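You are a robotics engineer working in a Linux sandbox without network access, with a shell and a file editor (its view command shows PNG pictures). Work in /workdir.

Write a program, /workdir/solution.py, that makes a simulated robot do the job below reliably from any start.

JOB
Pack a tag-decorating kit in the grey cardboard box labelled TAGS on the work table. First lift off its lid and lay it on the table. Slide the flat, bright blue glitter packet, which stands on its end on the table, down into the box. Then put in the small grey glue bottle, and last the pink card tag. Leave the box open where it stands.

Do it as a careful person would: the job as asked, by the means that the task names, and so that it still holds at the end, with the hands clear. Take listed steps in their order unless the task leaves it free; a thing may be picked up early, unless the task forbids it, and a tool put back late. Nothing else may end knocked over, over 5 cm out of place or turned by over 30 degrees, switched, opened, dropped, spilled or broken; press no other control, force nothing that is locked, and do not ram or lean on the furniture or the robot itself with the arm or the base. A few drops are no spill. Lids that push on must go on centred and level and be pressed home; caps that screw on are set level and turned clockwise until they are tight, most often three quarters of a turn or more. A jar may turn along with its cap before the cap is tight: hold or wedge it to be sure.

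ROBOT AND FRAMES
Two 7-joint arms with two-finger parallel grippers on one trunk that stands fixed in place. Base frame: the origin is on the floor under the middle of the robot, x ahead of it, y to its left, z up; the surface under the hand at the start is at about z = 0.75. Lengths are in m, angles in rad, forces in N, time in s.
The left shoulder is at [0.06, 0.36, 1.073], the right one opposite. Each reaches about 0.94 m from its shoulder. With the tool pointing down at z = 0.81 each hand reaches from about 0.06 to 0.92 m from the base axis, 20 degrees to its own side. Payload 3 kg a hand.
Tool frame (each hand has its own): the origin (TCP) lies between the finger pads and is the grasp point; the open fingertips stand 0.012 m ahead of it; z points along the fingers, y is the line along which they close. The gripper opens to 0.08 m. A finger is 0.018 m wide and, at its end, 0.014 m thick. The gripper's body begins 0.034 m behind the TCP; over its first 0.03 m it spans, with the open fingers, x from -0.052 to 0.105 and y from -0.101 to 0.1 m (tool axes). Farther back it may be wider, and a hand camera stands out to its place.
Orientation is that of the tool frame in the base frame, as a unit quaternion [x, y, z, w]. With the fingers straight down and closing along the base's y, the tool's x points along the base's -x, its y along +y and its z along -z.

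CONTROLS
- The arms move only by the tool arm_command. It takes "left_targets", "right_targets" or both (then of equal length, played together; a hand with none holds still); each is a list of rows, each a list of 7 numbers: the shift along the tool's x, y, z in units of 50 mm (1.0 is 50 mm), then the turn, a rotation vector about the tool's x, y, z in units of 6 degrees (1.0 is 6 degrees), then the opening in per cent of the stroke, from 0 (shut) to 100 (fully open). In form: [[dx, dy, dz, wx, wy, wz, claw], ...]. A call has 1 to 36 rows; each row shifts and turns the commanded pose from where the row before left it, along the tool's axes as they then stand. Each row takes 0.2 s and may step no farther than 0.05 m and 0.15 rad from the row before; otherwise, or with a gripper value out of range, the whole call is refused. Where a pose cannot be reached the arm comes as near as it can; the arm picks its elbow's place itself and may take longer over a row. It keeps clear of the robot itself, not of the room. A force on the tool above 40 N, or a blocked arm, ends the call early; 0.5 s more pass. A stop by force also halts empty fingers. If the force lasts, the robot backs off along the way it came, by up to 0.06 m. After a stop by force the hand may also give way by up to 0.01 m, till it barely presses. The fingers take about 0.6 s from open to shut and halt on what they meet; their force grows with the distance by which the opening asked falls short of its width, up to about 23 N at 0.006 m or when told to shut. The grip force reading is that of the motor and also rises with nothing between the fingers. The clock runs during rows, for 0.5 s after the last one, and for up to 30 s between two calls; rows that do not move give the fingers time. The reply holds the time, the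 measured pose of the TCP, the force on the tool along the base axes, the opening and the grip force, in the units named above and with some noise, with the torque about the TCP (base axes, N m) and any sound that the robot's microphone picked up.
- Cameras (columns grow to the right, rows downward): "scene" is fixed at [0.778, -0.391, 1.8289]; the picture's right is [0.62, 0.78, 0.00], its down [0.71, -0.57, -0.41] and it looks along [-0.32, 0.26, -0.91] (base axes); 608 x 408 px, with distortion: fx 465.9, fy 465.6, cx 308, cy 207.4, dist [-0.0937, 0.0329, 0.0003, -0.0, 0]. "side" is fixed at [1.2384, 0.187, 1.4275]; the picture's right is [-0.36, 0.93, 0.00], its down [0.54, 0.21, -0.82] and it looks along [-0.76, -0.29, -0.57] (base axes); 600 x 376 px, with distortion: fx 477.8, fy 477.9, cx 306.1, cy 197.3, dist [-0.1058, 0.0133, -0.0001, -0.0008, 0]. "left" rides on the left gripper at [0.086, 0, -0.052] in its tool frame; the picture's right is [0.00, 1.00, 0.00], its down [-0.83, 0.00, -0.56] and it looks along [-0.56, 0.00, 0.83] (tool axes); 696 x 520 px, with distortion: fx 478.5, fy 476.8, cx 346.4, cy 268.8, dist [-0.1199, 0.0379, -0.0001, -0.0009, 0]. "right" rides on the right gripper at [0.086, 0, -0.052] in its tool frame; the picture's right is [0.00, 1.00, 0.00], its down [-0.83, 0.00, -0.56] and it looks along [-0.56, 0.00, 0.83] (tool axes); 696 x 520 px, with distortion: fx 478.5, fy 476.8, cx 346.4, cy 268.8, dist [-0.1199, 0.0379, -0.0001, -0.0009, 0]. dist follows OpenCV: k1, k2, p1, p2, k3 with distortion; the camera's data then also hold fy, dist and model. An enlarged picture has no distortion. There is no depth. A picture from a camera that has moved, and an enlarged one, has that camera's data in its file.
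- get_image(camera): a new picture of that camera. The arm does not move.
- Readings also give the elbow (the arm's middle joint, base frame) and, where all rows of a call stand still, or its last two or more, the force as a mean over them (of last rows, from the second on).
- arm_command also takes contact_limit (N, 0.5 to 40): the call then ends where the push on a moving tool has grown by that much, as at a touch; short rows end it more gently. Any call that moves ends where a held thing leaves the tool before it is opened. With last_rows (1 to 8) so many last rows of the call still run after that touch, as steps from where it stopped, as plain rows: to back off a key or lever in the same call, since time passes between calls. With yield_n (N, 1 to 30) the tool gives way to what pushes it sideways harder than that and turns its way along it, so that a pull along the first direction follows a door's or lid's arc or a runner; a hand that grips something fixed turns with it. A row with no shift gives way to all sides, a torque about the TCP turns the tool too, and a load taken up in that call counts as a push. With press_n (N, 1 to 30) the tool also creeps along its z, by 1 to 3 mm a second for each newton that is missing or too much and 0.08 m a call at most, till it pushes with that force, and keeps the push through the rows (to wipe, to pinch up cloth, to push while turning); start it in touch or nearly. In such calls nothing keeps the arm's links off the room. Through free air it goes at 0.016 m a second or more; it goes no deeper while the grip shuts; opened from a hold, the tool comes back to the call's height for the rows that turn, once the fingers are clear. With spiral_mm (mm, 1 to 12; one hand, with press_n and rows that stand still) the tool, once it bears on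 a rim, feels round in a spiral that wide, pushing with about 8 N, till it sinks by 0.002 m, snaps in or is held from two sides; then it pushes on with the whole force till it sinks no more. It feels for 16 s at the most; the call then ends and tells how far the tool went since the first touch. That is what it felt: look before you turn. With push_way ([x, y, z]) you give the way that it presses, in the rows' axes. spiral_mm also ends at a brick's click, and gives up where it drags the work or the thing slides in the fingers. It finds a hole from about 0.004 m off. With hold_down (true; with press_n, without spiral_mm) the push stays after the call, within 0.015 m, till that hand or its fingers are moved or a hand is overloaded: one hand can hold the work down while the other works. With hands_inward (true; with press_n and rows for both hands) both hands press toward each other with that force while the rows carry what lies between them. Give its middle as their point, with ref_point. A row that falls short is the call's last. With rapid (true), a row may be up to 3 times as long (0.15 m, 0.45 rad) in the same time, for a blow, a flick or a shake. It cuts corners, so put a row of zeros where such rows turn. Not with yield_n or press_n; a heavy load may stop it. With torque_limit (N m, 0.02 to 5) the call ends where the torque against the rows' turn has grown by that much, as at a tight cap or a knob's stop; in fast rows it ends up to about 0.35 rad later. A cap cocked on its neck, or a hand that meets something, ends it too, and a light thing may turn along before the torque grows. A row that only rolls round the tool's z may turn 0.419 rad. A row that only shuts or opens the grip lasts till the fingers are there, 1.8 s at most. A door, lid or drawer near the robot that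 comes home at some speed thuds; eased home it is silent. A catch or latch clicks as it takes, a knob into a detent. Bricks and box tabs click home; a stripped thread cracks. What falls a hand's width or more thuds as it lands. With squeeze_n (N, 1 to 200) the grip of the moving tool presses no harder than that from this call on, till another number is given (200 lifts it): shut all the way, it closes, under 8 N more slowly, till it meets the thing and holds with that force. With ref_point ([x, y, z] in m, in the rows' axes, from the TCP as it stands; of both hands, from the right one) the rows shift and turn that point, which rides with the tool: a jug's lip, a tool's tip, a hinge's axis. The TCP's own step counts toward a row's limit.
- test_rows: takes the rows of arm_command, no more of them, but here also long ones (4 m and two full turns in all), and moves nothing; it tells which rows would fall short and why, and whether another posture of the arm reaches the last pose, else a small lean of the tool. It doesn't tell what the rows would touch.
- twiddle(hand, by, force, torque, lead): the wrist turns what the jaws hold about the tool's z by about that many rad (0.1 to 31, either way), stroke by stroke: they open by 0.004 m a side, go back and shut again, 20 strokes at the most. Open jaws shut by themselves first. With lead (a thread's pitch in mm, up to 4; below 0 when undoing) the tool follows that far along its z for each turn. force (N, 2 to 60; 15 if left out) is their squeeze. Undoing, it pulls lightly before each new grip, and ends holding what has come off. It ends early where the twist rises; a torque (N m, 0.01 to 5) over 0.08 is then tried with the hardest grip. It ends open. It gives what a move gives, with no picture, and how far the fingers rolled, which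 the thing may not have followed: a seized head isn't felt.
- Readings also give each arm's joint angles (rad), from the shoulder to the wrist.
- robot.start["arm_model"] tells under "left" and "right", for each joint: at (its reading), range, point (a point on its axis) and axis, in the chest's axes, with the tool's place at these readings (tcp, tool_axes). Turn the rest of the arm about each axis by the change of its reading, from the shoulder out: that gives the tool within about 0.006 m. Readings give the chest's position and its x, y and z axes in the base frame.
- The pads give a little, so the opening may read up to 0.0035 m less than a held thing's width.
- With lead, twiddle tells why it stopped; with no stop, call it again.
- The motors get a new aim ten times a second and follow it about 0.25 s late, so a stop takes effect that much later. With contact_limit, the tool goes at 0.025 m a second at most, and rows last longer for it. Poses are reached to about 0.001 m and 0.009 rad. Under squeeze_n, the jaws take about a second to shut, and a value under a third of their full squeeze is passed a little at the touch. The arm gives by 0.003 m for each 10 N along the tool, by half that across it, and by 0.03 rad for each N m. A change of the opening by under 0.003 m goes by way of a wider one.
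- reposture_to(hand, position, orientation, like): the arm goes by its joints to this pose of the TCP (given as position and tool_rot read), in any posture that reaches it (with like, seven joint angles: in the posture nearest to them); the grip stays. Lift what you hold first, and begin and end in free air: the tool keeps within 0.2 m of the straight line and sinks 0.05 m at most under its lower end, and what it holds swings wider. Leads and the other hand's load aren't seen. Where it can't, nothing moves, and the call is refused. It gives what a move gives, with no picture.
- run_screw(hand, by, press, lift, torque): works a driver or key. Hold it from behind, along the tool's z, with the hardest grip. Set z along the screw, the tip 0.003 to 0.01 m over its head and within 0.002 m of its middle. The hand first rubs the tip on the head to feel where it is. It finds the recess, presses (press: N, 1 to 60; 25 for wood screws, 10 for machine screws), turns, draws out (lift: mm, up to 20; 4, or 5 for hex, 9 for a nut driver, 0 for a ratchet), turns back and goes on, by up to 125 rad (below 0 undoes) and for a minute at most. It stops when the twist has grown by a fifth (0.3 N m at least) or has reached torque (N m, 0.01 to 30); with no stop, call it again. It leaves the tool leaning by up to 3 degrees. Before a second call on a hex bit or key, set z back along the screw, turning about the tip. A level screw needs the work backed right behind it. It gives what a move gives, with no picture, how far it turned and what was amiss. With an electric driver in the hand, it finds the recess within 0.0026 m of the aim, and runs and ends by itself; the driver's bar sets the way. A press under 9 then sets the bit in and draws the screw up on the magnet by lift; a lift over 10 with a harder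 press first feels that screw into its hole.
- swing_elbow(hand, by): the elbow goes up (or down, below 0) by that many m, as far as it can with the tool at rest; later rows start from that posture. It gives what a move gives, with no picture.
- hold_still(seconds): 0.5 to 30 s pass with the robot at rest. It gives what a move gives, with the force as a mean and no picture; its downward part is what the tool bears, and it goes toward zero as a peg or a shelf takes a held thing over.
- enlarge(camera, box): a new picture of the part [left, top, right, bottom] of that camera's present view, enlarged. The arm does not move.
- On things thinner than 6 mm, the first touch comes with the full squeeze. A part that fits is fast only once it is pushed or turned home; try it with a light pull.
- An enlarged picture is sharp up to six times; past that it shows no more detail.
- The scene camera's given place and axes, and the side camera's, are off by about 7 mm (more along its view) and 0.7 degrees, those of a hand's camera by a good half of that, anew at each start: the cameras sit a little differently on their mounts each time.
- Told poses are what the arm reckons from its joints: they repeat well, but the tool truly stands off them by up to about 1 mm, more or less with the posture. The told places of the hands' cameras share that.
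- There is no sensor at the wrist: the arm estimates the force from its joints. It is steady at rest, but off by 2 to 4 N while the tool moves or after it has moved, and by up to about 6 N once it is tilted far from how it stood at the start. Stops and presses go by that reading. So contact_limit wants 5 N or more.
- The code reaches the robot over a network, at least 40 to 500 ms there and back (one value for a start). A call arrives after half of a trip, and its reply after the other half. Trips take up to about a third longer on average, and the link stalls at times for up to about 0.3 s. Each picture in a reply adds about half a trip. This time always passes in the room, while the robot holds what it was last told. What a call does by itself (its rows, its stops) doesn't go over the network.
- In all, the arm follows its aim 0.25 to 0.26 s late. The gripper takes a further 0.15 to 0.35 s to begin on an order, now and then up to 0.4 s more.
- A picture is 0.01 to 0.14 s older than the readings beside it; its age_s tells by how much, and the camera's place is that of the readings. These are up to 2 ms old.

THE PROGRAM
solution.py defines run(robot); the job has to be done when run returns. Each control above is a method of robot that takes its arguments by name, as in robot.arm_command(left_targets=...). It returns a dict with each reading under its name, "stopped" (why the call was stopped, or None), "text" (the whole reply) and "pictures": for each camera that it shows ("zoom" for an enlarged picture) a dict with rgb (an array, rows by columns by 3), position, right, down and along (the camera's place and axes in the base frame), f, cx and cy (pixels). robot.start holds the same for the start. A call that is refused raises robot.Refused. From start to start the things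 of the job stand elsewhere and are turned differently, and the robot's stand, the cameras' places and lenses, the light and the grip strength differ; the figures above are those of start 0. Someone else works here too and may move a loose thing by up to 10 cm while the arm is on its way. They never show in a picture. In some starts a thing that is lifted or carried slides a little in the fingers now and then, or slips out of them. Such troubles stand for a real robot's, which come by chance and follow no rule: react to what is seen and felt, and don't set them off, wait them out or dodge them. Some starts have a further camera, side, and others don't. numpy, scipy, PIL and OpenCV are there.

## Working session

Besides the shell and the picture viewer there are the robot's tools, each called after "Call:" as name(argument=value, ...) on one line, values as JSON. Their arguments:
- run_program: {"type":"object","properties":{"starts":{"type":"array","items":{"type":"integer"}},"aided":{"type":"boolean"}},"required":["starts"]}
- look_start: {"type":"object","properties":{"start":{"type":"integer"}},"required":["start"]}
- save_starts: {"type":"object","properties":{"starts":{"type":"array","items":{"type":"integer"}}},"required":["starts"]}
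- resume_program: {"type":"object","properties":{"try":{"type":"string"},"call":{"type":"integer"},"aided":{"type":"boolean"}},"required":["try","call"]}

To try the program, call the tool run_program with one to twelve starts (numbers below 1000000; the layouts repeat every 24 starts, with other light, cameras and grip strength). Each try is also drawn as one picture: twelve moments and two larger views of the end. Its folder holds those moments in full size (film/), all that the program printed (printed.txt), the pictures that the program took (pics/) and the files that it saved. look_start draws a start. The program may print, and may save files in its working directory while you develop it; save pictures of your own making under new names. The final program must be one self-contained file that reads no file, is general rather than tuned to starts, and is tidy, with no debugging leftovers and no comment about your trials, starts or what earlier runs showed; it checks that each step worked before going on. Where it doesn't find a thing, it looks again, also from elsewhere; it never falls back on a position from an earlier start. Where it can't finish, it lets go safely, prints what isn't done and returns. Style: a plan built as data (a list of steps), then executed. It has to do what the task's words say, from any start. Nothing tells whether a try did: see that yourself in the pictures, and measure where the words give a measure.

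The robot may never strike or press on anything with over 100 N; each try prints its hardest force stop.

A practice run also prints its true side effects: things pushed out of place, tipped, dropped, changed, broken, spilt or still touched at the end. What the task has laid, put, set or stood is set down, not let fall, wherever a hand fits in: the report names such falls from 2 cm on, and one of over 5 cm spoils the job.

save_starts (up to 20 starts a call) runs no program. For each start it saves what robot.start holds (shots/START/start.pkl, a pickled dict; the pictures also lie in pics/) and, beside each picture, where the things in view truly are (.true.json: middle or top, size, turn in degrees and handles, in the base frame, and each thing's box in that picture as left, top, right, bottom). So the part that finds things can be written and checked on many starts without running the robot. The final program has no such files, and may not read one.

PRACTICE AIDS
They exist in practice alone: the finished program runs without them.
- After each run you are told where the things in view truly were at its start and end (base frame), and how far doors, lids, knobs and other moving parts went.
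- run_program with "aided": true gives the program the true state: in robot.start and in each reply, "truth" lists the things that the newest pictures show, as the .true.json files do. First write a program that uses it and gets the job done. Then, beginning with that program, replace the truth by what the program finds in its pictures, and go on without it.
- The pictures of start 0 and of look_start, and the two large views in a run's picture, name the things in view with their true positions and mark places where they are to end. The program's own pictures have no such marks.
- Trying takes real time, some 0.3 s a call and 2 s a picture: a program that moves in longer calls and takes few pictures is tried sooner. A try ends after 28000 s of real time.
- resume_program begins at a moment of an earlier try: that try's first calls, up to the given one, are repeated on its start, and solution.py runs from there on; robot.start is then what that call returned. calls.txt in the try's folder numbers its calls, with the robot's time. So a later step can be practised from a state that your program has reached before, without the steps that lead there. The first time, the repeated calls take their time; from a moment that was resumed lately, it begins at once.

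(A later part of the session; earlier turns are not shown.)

Call:
run_program(starts=[184,185,186,187,188,189,190,191,192,193,194,195])

```text
start 184: the program ran to its end; ended at 384 s after 171 calls; force stops 0; side effects: none; picture: runs/049_start184/film.png
truly, at the start (base frame, m): grey tag box lid middle [0.533, -0.196, 0.882], turned 47.0 degrees; work table top [0.83, 0.0, 0.75], turned -90.0 degrees; blue glitter pack middle [0.476, -0.373, 0.806], turned 90.0 degrees; small glue bottle middle [0.652, 0.157, 0.792], turned 147.0 degrees; pink card tag middle [0.659, 0.347, 0.75], turned -17.0 degrees; grey tag box middle [0.533, -0.196, 0.82], turned 47.0 degrees
truly, at the end (base frame, m): grey tag box lid middle [0.51, 0.359, 0.761], turned 60.0 degrees; work table top [0.83, 0.0, 0.75], turned -90.0 degrees; blue glitter pack middle [0.55, -0.179, 0.81], turned 137.0 degrees; small glue bottle middle [0.498, -0.207, 0.796], turned 126.0 degrees; pink card tag middle [0.525, -0.236, 0.801], turned -133.0 degrees; blue glued book block middle [0.553, 0.66, 0.786], turned 3.0 degrees; rust glued book block middle [0.55, 0.66, 0.762], turned 0.0 degrees; teal painted board middle [0.55, -0.66, 0.751], turned -86.0 degrees; punch lever middle [0.786, -0.6, 0.844], turned to -0.0 degrees (shut 0.0, open 13.0); rubber stamp middle [0.705, 0.595, 0.789], turned -90.0 degrees
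truly, parts that move: punch lever turns from 0 (shut) to 13 (open) degrees: -0 at the start, -0 to -0 on the way, -0 at the end; wide green page turns from 156 (shut) to 15 (open) degrees: 15 at the start, 15 to 15 on the way, 15 at the end; magenta doily page turns from 155 (shut) to 13 (open) degrees: 13.3 at the start, 13.3 to 13.3 on the way, 13.3 at the end; pink and orange flap turns from 0 (shut) to 180 (open) degrees: 0 at the start, 0 to 0 on the way, 0 at the end; rust orange flap turns from 0 (shut) to 180 (open) degrees: 0 at the start, 0 to 0 on the way, 0 at the end; red orange flap turns from 0 (shut) to 180 (open) degrees: 0 at the start, 0 to 0 on the way, 0 at the end; dark page turns from 164 (shut) to 23 (open) degrees: 163.5 at the start, 163.5 to 163.5 on the way, 163.5 at the end; green fold-out flap turns from 0 (shut) to 180 (open) degrees: 0 at the start, 0 to 0 on the way, 0 at the end
Done: find the things on the table
Done: lay the lid on the table
Done: slide the glitter packet into the box
Done: put the glue bottle into the box
Done: put the card tag into the box

start 185: the program ran to its end; ended at 664 s after 256 calls; force stops 0; side effects: none; picture: runs/049_start185/film.png
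truly, at the start (base frame, m): grey tag box lid middle [0.631, -0.333, 0.882], turned -82.0 degrees; work table top [0.83, -0.05, 0.75], turned -90.0 degrees; blue glitter pack middle [0.498, -0.348, 0.806], turned -112.0 degrees; small glue bottle middle [0.494, 0.113, 0.792], turned -149.0 degrees; pink card tag middle [0.548, 0.43, 0.75], turned 171.0 degrees; grey tag box middle [0.631, -0.333, 0.82], turned -82.0 degrees; punch lever middle [0.786, -0.65, 0.844], turned to -0.0 degrees (shut 0.0, open 13.0); beige card tag middle [0.75, -0.49, 0.75], turned -90.0 degrees; wooden paste brush middle [0.75, 0.16, 0.758], turned -88.0 degrees
truly, at the end (base frame, m): grey tag box lid middle [0.609, 0.097, 0.761], turned -90.0 degrees; work table top [0.83, -0.05, 0.75], turned -90.0 degrees; blue glitter pack middle [0.633, -0.354, 0.81], turned -172.0 degrees; grey box top [0.631, -0.333, 0.754], turned -82.0 degrees; small glue bottle middle [0.644, -0.297, 0.796], turned -167.0 degrees; pink card tag middle [0.605, -0.3, 0.801], turned 98.0 degrees; blue glued book block middle [0.553, 0.61, 0.786], turned 3.0 degrees; rust glued book block middle [0.55, 0.61, 0.762], turned 0.0 degrees; teal painted board middle [0.55, -0.71, 0.751], turned -86.0 degrees; punch lever middle [0.786, -0.65, 0.844], turned to -0.0 degrees (shut 0.0, open 13.0); rubber stamp middle [0.705, 0.545, 0.789], turned -90.0 degrees
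truly, parts that move: punch lever turns from 0 (shut) to 13 (open) degrees: -0 at the start, -0 to -0 on the way, -0 at the end; journal front cover turns from 90 (shut) to 0 (open) degrees: 88.7 at the start, 88.7 to 88.7 on the way, 88.7 at the end; lilac journal page turns from 89 (shut) to 7 (open) degrees: 89.2 at the start, 89.2 to 89.2 on the way, 89.2 at the end; peach journal page turns from 90 (shut) to 9 (open) degrees: 89.4 at the start, 89.4 to 89.4 on the way, 89.4 at the end; journal back cover turns from 90 (shut) to 180 (open) degrees: 89.7 at the start, 89.7 to 89.7 on the way, 89.7 at the end; punch pin slides from 0 (shut) to 9 (open) mm: 0 at the start, 0 to 0 on the way, 0 at the end
Done: find the things on the table
Done: lay the lid on the table
Done: slide the glitter packet into the box
Trouble: stopped in row 5 (right hand): the held thing left the tool; the commanded pose is now the measured one
Done: put the glue bottle into the box
Trouble: stopped in row 24 (right hand): the held thing left the tool; the commanded pose is now the measured one
Done: put the card tag into the box

start 186: the program ran to its end; ended at 333 s after 138 calls; force stops 0; side effects: none; picture: runs/049_start186/film.png
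truly, at the start (base frame, m): grey tag box lid middle [0.568, -0.274, 0.882], turned -79.0 degrees; work table top [0.83, -0.05, 0.75], turned -90.0 degrees; blue glitter pack middle [0.661, -0.569, 0.806], turned 119.0 degrees; small glue bottle middle [0.605, 0.112, 0.792], turned 61.0 degrees; pink card tag middle [0.475, -0.011, 0.75], turned 90.0 degrees; grey tag box middle [0.568, -0.274, 0.82], turned -79.0 degrees; wooden paste brush middle [0.75, 0.16, 0.758], turned -88.0 degrees
truly, at the end (base frame, m): grey tag box lid middle [0.531, 0.302, 0.761], turned -120.0 degrees; work table top [0.83, -0.05, 0.75], turned -90.0 degrees; blue glitter pack middle [0.573, -0.295, 0.81], turned -169.0 degrees; small glue bottle middle [0.581, -0.237, 0.796], turned 56.0 degrees; pink card tag middle [0.566, -0.238, 0.803], turned 102.0 degrees; blue glued book block middle [0.553, 0.61, 0.786], turned 3.0 degrees; rust glued book block middle [0.55, 0.61, 0.762], turned 0.0 degrees; teal painted board middle [0.55, -0.71, 0.751], turned -86.0 degrees; punch lever middle [0.786, -0.65, 0.844], turned to -0.0 degrees (shut 0.0, open 13.0); rubber stamp middle [0.705, 0.545, 0.789], turned -90.0 degrees
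truly, parts that move: punch lever turns from 0 (shut) to 13 (open) degrees: -0 at the start, -0 to -0 on the way, -0 at the end; left table drawer slides from 0 (shut) to 320 (open) mm: 0 at the start, 0 to 0 on the way, 0 at the end; right table drawer slides from 0 (shut) to 320 (open) mm: 0 at the start, 0 to 0 on the way, 0 at the end; punch pin slides from 0 (shut) to 9 (open) mm: 0 at the start, 0 to 0 on the way, 0 at the end; journal front cover turns from 90 (shut) to 0 (open) degrees: 88.7 at the start, 88.7 to 88.7 on the way, 88.7 at the end
Done: find the things on the table
Done: lay the lid on the table
Done: slide the glitter packet into the box
Done: put the glue bottle into the box
Done: put the card tag into the box

start 187: the program ran to its end; ended at 566 s after 208 calls; force stops 0; side effects: none; picture: runs/049_start187/film.png
truly, at the start (base frame, m): grey tag box lid middle [0.44, 0.025, 0.882], turned -37.0 degrees; work table top [0.78, 0.0, 0.75], turned -90.0 degrees; blue glitter pack middle [0.493, -0.217, 0.806], turned -63.0 degrees; small glue bottle middle [0.384, 0.298, 0.792], turned -96.0 degrees; pink card tag middle [0.437, 0.435, 0.75], turned -72.0 degrees; grey tag box middle [0.44, 0.025, 0.82], turned -37.0 degrees; red flat brush middle [0.714, -0.01, 0.758], turned -86.0 degrees; green paint dish middle [0.8, -0.15, 0.762], turned -90.0 degrees
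truly, at the end (base frame, m): grey tag box lid middle [0.579, 0.319, 0.761], turned -106.0 degrees; work table top [0.78, 0.0, 0.75], turned -90.0 degrees; blue glitter pack middle [0.424, 0.039, 0.81], turned -126.0 degrees; small glue bottle middle [0.476, 0.02, 0.796], turned -83.0 degrees; pink card tag middle [0.469, 0.007, 0.803], turned -37.0 degrees; blue glued book block middle [0.503, 0.66, 0.786], turned 3.0 degrees; punch lever middle [0.736, -0.6, 0.844], turned to -0.0 degrees (shut 0.0, open 13.0); rust glued book block middle [0.5, 0.66, 0.762], turned 0.0 degrees; rubber stamp middle [0.655, 0.595, 0.789], turned -90.0 degrees; teal painted board middle [0.5, -0.66, 0.751], turned -86.0 degrees
truly, parts that move: punch lever turns from 0 (shut) to 13 (open) degrees: -0 at the start, -0 to -0 on the way, -0 at the end; right table drawer slides from 0 (shut) to 320 (open) mm: 0 at the start, 0 to 0 on the way, 0 at the end
Done: find the things on the table
Done: lay the lid on the table
Done: slide the glitter packet into the box
Trouble: stopped in row 5 (right hand): the held thing left the tool; the commanded pose is now the measured one
Trouble: stopped in row 1 (right hand): the held thing left the tool; the commanded pose is now the measured one
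Done: put the glue bottle into the box
Done: put the card tag into the box

start 188: the program ran to its end; ended at 382 s after 155 calls; force stops 0; side effects: none; picture: runs/049_start188/film.png
truly, at the start (base frame, m): grey tag box lid middle [0.446, -0.186, 0.882], turned -86.0 degrees; work table top [0.78, -0.05, 0.75], turned -90.0 degrees; blue glitter pack middle [0.607, -0.584, 0.806], turned 65.0 degrees; small glue bottle middle [0.559, -0.176, 0.792], turned 107.0 degrees; pink card tag middle [0.409, 0.111, 0.75], turned -31.0 degrees; grey tag box middle [0.446, -0.186, 0.82], turned -86.0 degrees
truly, at the end (base frame, m): grey tag box lid middle [0.52, 0.28, 0.761], turned -90.0 degrees; work table top [0.78, -0.05, 0.75], turned -90.0 degrees; blue glitter pack middle [0.446, -0.167, 0.81], turned 4.0 degrees; small glue bottle middle [0.429, -0.22, 0.796], turned 93.0 degrees; pink card tag middle [0.444, -0.223, 0.803], turned -86.0 degrees; blue glued book block middle [0.503, 0.61, 0.786], turned 3.0 degrees; punch lever middle [0.736, -0.65, 0.844], turned to -0.0 degrees (shut 0.0, open 13.0); rust glued book block middle [0.5, 0.61, 0.762], turned 0.0 degrees; rubber stamp middle [0.655, 0.545, 0.789], turned -90.0 degrees; teal painted board middle [0.5, -0.71, 0.751], turned -86.0 degrees; index card middle [0.635, 0.65, 0.75], turned -90.0 degrees
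truly, parts that move: punch lever turns from 0 (shut) to 13 (open) degrees: -0 at the start, -0 to -0 on the way, -0 at the end; punch pin slides from 0 (shut) to 9 (open) mm: 0 at the start, 0 to 0 on the way, 0 at the end; left table drawer slides from 0 (shut) to 320 (open) mm: 0 at the start, 0 to 0 on the way, 0 at the end
Done: find the things on the table
Done: lay the lid on the table
Done: slide the glitter packet into the box
Done: put the glue bottle into the box
Done: put the card tag into the box

start 189: the program ran to its end; ended at 610 s after 262 calls; force stops 0; side effects: none; picture: runs/049_start189/film.png
truly, at the start (base frame, m): grey tag box lid middle [0.559, -0.146, 0.882], turned 122.0 degrees; work table top [0.83, -0.1, 0.75], turned -90.0 degrees; blue glitter pack middle [0.583, -0.413, 0.806], turned 172.0 degrees; small glue bottle middle [0.566, 0.099, 0.792], turned -129.0 degrees; pink card tag middle [0.578, 0.212, 0.75], turned 92.0 degrees; wooden paste brush middle [0.75, 0.11, 0.758], turned -88.0 degrees; bone folder middle [0.76, 0.301, 0.756], turned -82.0 degrees; paste dish middle [0.83, 0.19, 0.762], turned -90.0 degrees; grey tag box middle [0.559, -0.146, 0.82], turned 122.0 degrees; ink pad middle [0.85, 0.34, 0.76], turned -87.0 degrees; grey cover board middle [0.845, 0.05, 0.754], turned -87.0 degrees
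truly, at the end (base frame, m): grey tag box lid middle [0.534, 0.317, 0.761], turned 30.0 degrees; work table top [0.83, -0.1, 0.75], turned -90.0 degrees; blue glitter pack middle [0.547, -0.126, 0.81], turned -148.0 degrees; small glue bottle middle [0.592, -0.162, 0.796], turned -55.0 degrees; pink card tag middle [0.56, -0.187, 0.801], turned 122.0 degrees; blue glued book block middle [0.553, 0.56, 0.786], turned 3.0 degrees; rust glued book block middle [0.55, 0.56, 0.762], turned 0.0 degrees; punch lever middle [0.786, -0.7, 0.844], turned to -0.0 degrees (shut 0.0, open 13.0); teal painted board middle [0.55, -0.76, 0.751], turned -86.0 degrees
truly, parts that move: punch lever turns from 0 (shut) to 13 (open) degrees: -0 at the start, -0 to -0 on the way, -0 at the end; journal front cover turns from 90 (shut) to 0 (open) degrees: 88.7 at the start, 88.7 to 88.7 on the way, 88.7 at the end; peach journal page turns from 90 (shut) to 9 (open) degrees: 89.4 at the start, 89.4 to 89.4 on the way, 89.4 at the end; cream journal page turns from 89 (shut) to 5 (open) degrees: 88.9 at the start, 88.9 to 88.9 on the way, 88.9 at the end; journal back cover turns from 90 (shut) to 180 (open) degrees: 89.7 at the start, 89.7 to 89.7 on the way, 89.7 at the end; lilac journal page turns from 89 (shut) to 7 (open) degrees: 89.2 at the start, 89.2 to 89.2 on the way, 89.2 at the end; punch pin slides from 0 (shut) to 9 (open) mm: 0 at the start, 0 to 0 on the way, 0 at the end; left table drawer slides from 0 (shut) to 320 (open) mm: 0 at the start, 0 to 0 on the way, 0 at the end
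Done: find the things on the table
Done: lay the lid on the table
Done: slide the glitter packet into the box
Trouble: stopped in row 1 (right hand): the held thing left the tool; the commanded pose is now the measured one
Trouble: stopped in row 3 (left hand): the held thing left the tool; the commanded pose is now the measured one
Trouble: stopped in row 33 (left hand): the held thing left the tool; the commanded pose is now the measured one
Done: put the glue bottle into the box
Done: put the card tag into the box

start 190: the program ran to its end; ended at 492 s after 193 calls; force stops 0; side effects: none; picture: runs/049_start190/film.png
truly, at the start (base frame, m): grey tag box lid middle [0.615, -0.231, 0.882], turned 51.0 degrees; work table top [0.88, -0.05, 0.75], turned -90.0 degrees; blue glitter pack middle [0.495, -0.51, 0.806], turned 160.0 degrees; small glue bottle middle [0.668, -0.074, 0.792], turned 35.0 degrees; pink card tag middle [0.614, 0.425, 0.75], turned -80.0 degrees; grey tag box middle [0.615, -0.231, 0.82], turned 51.0 degrees
truly, at the end (base frame, m): grey tag box lid middle [0.599, 0.121, 0.761], turned 45.0 degrees; work table top [0.88, -0.05, 0.75], turned -90.0 degrees; blue glitter pack middle [0.604, -0.248, 0.81], turned 140.0 degrees; grey box top [0.616, -0.231, 0.754], turned 50.0 degrees; small glue bottle middle [0.621, -0.195, 0.796], turned 60.0 degrees; pink card tag middle [0.656, -0.217, 0.802], turned -130.0 degrees; blue glued book block middle [0.603, 0.61, 0.786], turned 3.0 degrees; rust glued book block middle [0.6, 0.61, 0.762], turned 0.0 degrees; teal painted board middle [0.6, -0.71, 0.751], turned -86.0 degrees
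truly, parts that move: journal front cover turns from 90 (shut) to 0 (open) degrees: 88.7 at the start, 88.7 to 88.7 on the way, 88.7 at the end; lilac journal page turns from 89 (shut) to 7 (open) degrees: 89.2 at the start, 89.2 to 89.2 on the way, 89.2 at the end; peach journal page turns from 90 (shut) to 9 (open) degrees: 89.4 at the start, 89.4 to 89.4 on the way, 89.4 at the end; journal back cover turns from 90 (shut) to 180 (open) degrees: 89.7 at the start, 89.7 to 89.7 on the way, 89.7 at the end; punch lever turns from 0 (shut) to 13 (open) degrees: -0 at the start, -0 to -0 on the way, -0 at the end; rust orange flap turns from 0 (shut) to 180 (open) degrees: 0 at the start, 0 to 0 on the way, 0 at the end; pink and orange flap turns from 0 (shut) to 180 (open) degrees: 0 at the start, 0 to 0 on the way, 0 at the end; green fold-out flap turns from 0 (shut) to 180 (open) degrees: 0 at the start, 0 to 0 on the way, 0 at the end
Done: find the things on the table
Done: lay the lid on the table
Done: slide the glitter packet into the box
Done: put the glue bottle into the box
Trouble: stopped in row 15 (right hand): the held thing left the tool; the commanded pose is now the measured one
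Done: put the card tag into the box

start 191: the program ran to its end; ended at 305 s after 133 calls; force stops 0; side effects: none; picture: runs/049_start191/film.png
truly, at the start (base frame, m): grey tag box lid middle [0.486, -0.136, 0.882], turned -68.0 degrees; work table top [0.83, -0.1, 0.75], turned -90.0 degrees; blue glitter pack middle [0.478, -0.638, 0.806], turned 165.0 degrees; small glue bottle middle [0.649, -0.2, 0.792], turned 154.0 degrees; pink card tag middle [0.447, 0.047, 0.75], turned -93.0 degrees; grey tag box middle [0.486, -0.136, 0.82], turned -68.0 degrees
truly, at the end (base frame, m): grey tag box lid middle [0.528, 0.221, 0.761], turned -60.0 degrees; work table top [0.83, -0.1, 0.75], turned -90.0 degrees; blue glitter pack middle [0.479, -0.117, 0.81], turned -157.0 degrees; small glue bottle middle [0.515, -0.16, 0.796], turned 153.0 degrees; pink card tag middle [0.502, -0.168, 0.803], turned -68.0 degrees; blue glued book block middle [0.553, 0.56, 0.786], turned 3.0 degrees; rust glued book block middle [0.55, 0.56, 0.762], turned 0.0 degrees; punch lever middle [0.786, -0.7, 0.844], turned to -0.0 degrees (shut 0.0, open 13.0)
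truly, parts that move: punch lever turns from 0 (shut) to 13 (open) degrees: -0 at the start, -0 to -0 on the way, -0 at the end; rust orange flap turns from 0 (shut) to 180 (open) degrees: 0 at the start, 0 to 0 on the way, 0 at the end; pink and orange flap turns from 0 (shut) to 180 (open) degrees: 0 at the start, 0 to 0 on the way, 0 at the end; left table drawer slides from 0 (shut) to 320 (open) mm: 0 at the start, 0 to 0 on the way, 0 at the end
Done: find the things on the table
Done: lay the lid on the table
Done: slide the glitter packet into the box
Done: put the glue bottle into the box
Done: put the card tag into the box

start 192: the program ran to its end; ended at 458 s after 177 calls; force stops 0; side effects: none; picture: runs/049_start192/film.png
truly, at the start (base frame, m): grey tag box lid middle [0.552, -0.053, 0.882], turned -132.0 degrees; work table top [0.78, -0.05, 0.75], turned -90.0 degrees; blue glitter pack middle [0.443, -0.561, 0.806], turned 105.0 degrees; small glue bottle middle [0.589, 0.207, 0.792], turned 44.0 degrees; pink card tag middle [0.585, 0.109, 0.75], turned 146.0 degrees; grey tag box middle [0.552, -0.053, 0.82], turned -132.0 degrees; wooden paste brush middle [0.7, 0.16, 0.758], turned -88.0 degrees; paste dish middle [0.78, 0.24, 0.762], turned -90.0 degrees; wide green page middle [1.009, 0.138, 0.907], turned to 15.0 degrees (shut 156.0, open 15.0); magenta doily page middle [1.012, 0.143, 0.907], turned to 13.3 degrees (shut 155.0, open 13.0); grey cover board middle [0.795, 0.1, 0.754], turned -87.0 degrees; title page middle [1.015, 0.147, 0.907], turned to 11.5 degrees (shut 154.0, open 12.0); front cover middle [1.018, 0.151, 0.907], turned to 9.5 degrees (shut 90.0, open 10.0)
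truly, at the end (base frame, m): grey tag box lid middle [0.481, 0.277, 0.761], turned -120.0 degrees; work table top [0.78, -0.05, 0.75], turned -90.0 degrees; blue glitter pack middle [0.564, -0.039, 0.81], turned -41.0 degrees; small glue bottle middle [0.544, -0.091, 0.796], turned 23.0 degrees; pink card tag middle [0.531, -0.083, 0.803], turned 48.0 degrees; blue glued book block middle [0.503, 0.61, 0.786], turned 3.0 degrees; punch lever middle [0.736, -0.65, 0.844], turned to -0.0 degrees (shut 0.0, open 13.0); rust glued book block middle [0.5, 0.61, 0.762], turned 0.0 degrees; rubber stamp middle [0.655, 0.545, 0.789], turned -90.0 degrees; teal painted board middle [0.5, -0.71, 0.751], turned -86.0 degrees; index card middle [0.635, 0.65, 0.75], turned -90.0 degrees
truly, parts that move: wide green page turns from 156 (shut) to 15 (open) degrees: 15 at the start, 15 to 15 on the way, 15 at the end; magenta doily page turns from 155 (shut) to 13 (open) degrees: 13.3 at the start, 13.3 to 13.3 on the way, 13.3 at the end; title page turns from 154 (shut) to 12 (open) degrees: 11.5 at the start, 11.5 to 11.5 on the way, 11.5 at the end; front cover turns from 90 (shut) to 10 (open) degrees: 9.5 at the start, 9.5 to 9.5 on the way, 9.5 at the end; punch lever turns from 0 (shut) to 13 (open) degrees: -0 at the start, -0 to -0 on the way, -0 at the end; pink and orange flap turns from 0 (shut) to 180 (open) degrees: 0 at the start, 0 to 0 on the way, 0 at the end; punch pin slides from 0 (shut) to 9 (open) mm: 0 at the start, 0 to 0 on the way, 0 at the end; green fold-out flap turns from 0 (shut) to 180 (open) degrees: 0 at the start, 0 to 0 on the way, 0 at the end
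Done: find the things on the table
Done: lay the lid on the table
Done: slide the glitter packet into the box
Done: put the glue bottle into the box
Done: put the card tag into the box

start 193: the program ran to its end; ended at 354 s after 158 calls; force stops 0; side effects: none; picture: runs/049_start193/film.png
truly, at the start (base frame, m): grey tag box lid middle [0.579, -0.214, 0.882], turned 94.0 degrees; work table top [0.83, -0.05, 0.75], turned -90.0 degrees; blue glitter pack middle [0.471, -0.244, 0.806], turned -162.0 degrees; small glue bottle middle [0.61, 0.142, 0.792], turned -10.0 degrees; pink card tag middle [0.626, 0.309, 0.75], turned -32.0 degrees; grey tag box middle [0.579, -0.214, 0.82], turned 94.0 degrees; wooden paste brush middle [0.75, 0.16, 0.758], turned -88.0 degrees; paste dish middle [0.83, 0.24, 0.762], turned -90.0 degrees
truly, at the end (base frame, m): grey tag box lid middle [0.529, 0.078, 0.761], turned 135.0 degrees; work table top [0.83, -0.05, 0.75], turned -90.0 degrees; blue glitter pack middle [0.581, -0.235, 0.81], turned -176.0 degrees; grey box top [0.579, -0.214, 0.754], turned 94.0 degrees; small glue bottle middle [0.558, -0.183, 0.796], turned -32.0 degrees; pink card tag middle [0.597, -0.176, 0.801], turned -86.0 degrees; blue glued book block middle [0.553, 0.61, 0.786], turned 3.0 degrees; rust glued book block middle [0.55, 0.61, 0.762], turned 0.0 degrees; punch lever middle [0.786, -0.65, 0.844], turned to -0.0 degrees (shut 0.0, open 13.0); teal painted board middle [0.55, -0.71, 0.751], turned -86.0 degrees; rubber stamp middle [0.705, 0.545, 0.789], turned -90.0 degrees
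truly, parts that move: punch lever turns from 0 (shut) to 13 (open) degrees: -0 at the start, -0 to -0 on the way, -0 at the end; pink and orange flap turns from 0 (shut) to 180 (open) degrees: 0 at the start, 0 to 0 on the way, 0 at the end; rust orange flap turns from 0 (shut) to 180 (open) degrees: 0 at the start, 0 to 0 on the way, 0 at the end; dark page turns from 164 (shut) to 23 (open) degrees: 163.5 at the start, 163.5 to 163.5 on the way, 163.5 at the end
Done: find the things on the table
Done: lay the lid on the table
Done: slide the glitter packet into the box
Done: put the glue bottle into the box
Done: put the card tag into the box

start 194: the program ran to its end; ended at 437 s after 180 calls; force stops 0; side effects: none; picture: runs/049_start194/film.png
truly, at the start (base frame, m): grey tag box lid middle [0.635, 0.015, 0.882], turned -96.0 degrees; work table top [0.83, -0.1, 0.75], turned -90.0 degrees; blue glitter pack middle [0.571, -0.33, 0.806], turned -86.0 degrees; small glue bottle middle [0.441, -0.199, 0.792], turned -150.0 degrees; pink card tag middle [0.491, 0.068, 0.75], turned -52.0 degrees; grey tag box middle [0.635, 0.015, 0.82], turned -96.0 degrees; wooden paste brush middle [0.75, 0.11, 0.758], turned -88.0 degrees; bone folder middle [0.76, 0.301, 0.756], turned -82.0 degrees; paste dish middle [0.83, 0.19, 0.762], turned -90.0 degrees; grey cover board middle [0.845, 0.05, 0.754], turned -87.0 degrees; ink pad middle [0.85, 0.34, 0.76], turned -87.0 degrees
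truly, at the end (base frame, m): grey tag box lid middle [0.532, 0.257, 0.761], turned -120.0 degrees; work table top [0.83, -0.1, 0.75], turned -90.0 degrees; blue glitter pack middle [0.634, -0.006, 0.81], turned 174.0 degrees; grey box top [0.635, 0.015, 0.754], turned -96.0 degrees; small glue bottle middle [0.657, 0.046, 0.796], turned -118.0 degrees; pink card tag middle [0.617, 0.05, 0.801], turned -96.0 degrees; blue glued book block middle [0.553, 0.56, 0.786], turned 3.0 degrees; rust glued book block middle [0.55, 0.56, 0.762], turned 0.0 degrees; punch lever middle [0.786, -0.7, 0.844], turned to -0.0 degrees (shut 0.0, open 13.0)
truly, parts that move: punch lever turns from 0 (shut) to 13 (open) degrees: -0 at the start, -0 to -0 on the way, -0 at the end; narrow green page turns from 159 (shut) to 18 (open) degrees: 159 at the start, 159 to 159 on the way, 159 at the end; wide green page turns from 156 (shut) to 15 (open) degrees: 15 at the start, 15 to 15 on the way, 15 at the end; journal front cover turns from 90 (shut) to 0 (open) degrees: 88.7 at the start, 88.7 to 88.7 on the way, 88.7 at the end; magenta doily page turns from 155 (shut) to 13 (open) degrees: 13.3 at the start, 13.3 to 13.3 on the way, 13.3 at the end; title page turns from 154 (shut) to 12 (open) degrees: 11.5 at the start, 11.5 to 11.5 on the way, 11.5 at the end
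Done: find the things on the table
Done: lay the lid on the table
Done: slide the glitter packet into the box
Done: put the glue bottle into the box
Done: put the card tag into the box

start 195: the program ran to its end; ended at 413 s after 185 calls; force stops 0; side effects: none; picture: runs/049_start195/film.png
truly, at the start (base frame, m): grey tag box lid middle [0.509, -0.17, 0.882], turned -39.0 degrees; work table top [0.83, -0.05, 0.75], turned -90.0 degrees; blue glitter pack middle [0.604, -0.345, 0.806], turned -166.0 degrees; small glue bottle middle [0.472, -0.026, 0.792], turned 91.0 degrees; pink card tag middle [0.47, 0.144, 0.75], turned -84.0 degrees; grey tag box middle [0.509, -0.17, 0.82], turned -39.0 degrees; beige card tag middle [0.75, -0.49, 0.75], turned -90.0 degrees; punch lever middle [0.786, -0.65, 0.844], turned to -0.0 degrees (shut 0.0, open 13.0)
truly, at the end (base frame, m): grey tag box lid middle [0.608, 0.282, 0.761], turned -90.0 degrees; work table top [0.83, -0.05, 0.75], turned -90.0 degrees; blue glitter pack middle [0.491, -0.155, 0.81], turned 52.0 degrees; grey box top [0.509, -0.169, 0.754], turned -39.0 degrees; small glue bottle middle [0.523, -0.202, 0.796], turned 87.0 degrees; pink card tag middle [0.532, -0.192, 0.803], turned -38.0 degrees; blue glued book block middle [0.553, 0.61, 0.786], turned 3.0 degrees; rust glued book block middle [0.55, 0.61, 0.762], turned 0.0 degrees; teal painted board middle [0.55, -0.71, 0.751], turned -86.0 degrees; punch lever middle [0.786, -0.65, 0.844], turned to -0.0 degrees (shut 0.0, open 13.0); rubber stamp middle [0.705, 0.545, 0.789], turned -90.0 degrees
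truly, parts that move: punch lever turns from 0 (shut) to 13 (open) degrees: -0 at the start, -0 to -0 on the way, -0 at the end; left table drawer slides from 0 (shut) to 320 (open) mm: 0 at the start, 0 to 0 on the way, 0 at the end
Done: find the things on the table
Done: lay the lid on the table
Trouble: stopped in row 6 (right hand): the held thing left the tool; the commanded pose is now the measured one
Done: slide the glitter packet into the box
Done: put the glue bottle into the box
Done: put the card tag into the box
```

```bash
cd /workdir && ls runs/049_start189 runs/049_start189/film; python3 - <<'E'
import numpy as np
R={184:((.533,-.196,47),(.55,-.179),(.498,-.207),(.525,-.236)),185:((.631,-.333,-82),(.633,-.354),(.644,-.297),(.605,-.3)),186:((.568,-.274,-79),(.573,-.295),(.581,-.237),(.566,-.238)),187:((.44,.025,-37),(.424,.039),(.476,.02),(.469,.007)),188:((.446,-.186,-86),(.446,-.167),(.429,-.22),(.444,-.223)),189:((.559,-.146,122),(.547,-.126),(.592,-.162),(.56,-.187)),190:((.615,-.231,51),(.604,-.248),(.621,-.195),(.656,-.217)),191:((.486,-.136,-68),(.479,-.117),(.515,-.16),(.502,-.168)),192:((.552,-.053,-132),(.564,-.039),(.544,-.091),(.531,-.083)),193:((.579,-.214,94),(.581,-.235),(.558,-.183),(.597,-.176)),194:((.635,.015,-96),(.634,-.006),(.657,.046),(.617,.05)),195:((.509,-.17,-39),(.491,-.155),(.523,-.202),(.532,-.192))}
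for k,(b,*t) in R.items():
    a=np.radians(b[2]); M=np.array([[np.cos(a),np.sin(a)],[-np.sin(a),np.cos(a)]]); L=[(M@(np.array(p)-b[:2])*1000).round() for p in t]
    print(k,*L,all(abs(l[0])<72 and abs(l[1])<38 for l in L))
E
```

```text
runs/049_start189:
calls.txt
film
film.png
pics
printed.txt
solution.py

runs/049_start189/film:
00_0s.png
01_27s.png
02_55s.png
03_91s.png
04_118s.png
05_149s.png
06_190s.png
07_244s.png
08_309s.png
09_408s.png
10_511s.png
11_610s.png
184 [24. -1.] [-32.  18.] [-35. -21.] True
185 [21. -1.] [-34.  18.] [-36. -21.] True
186 [22.  1.] [-34.  20.] [-36.   5.] True
187 [-21.   2.] [32. 18.] [34.  3.] True
188 [-19.   1.] [ 33. -19.] [37. -5.] True
189 [23. -0.] [-31. -20.] [-35.  21.] True
190 [-20.  -2.] [32. 18.] [ 37. -23.] True
191 [-20.   1.] [33. 18.] [36.  3.] True
192 [-18.  -0.] [34. 19.] [36.  4.] True
193 [-21.  -1.] [32. 19.] [ 37. -21.] True
194 [21.  1.] [-33.  19.] [-33. -22.] True
195 [-23.   0.] [ 31. -16.] [32. -3.] True
```

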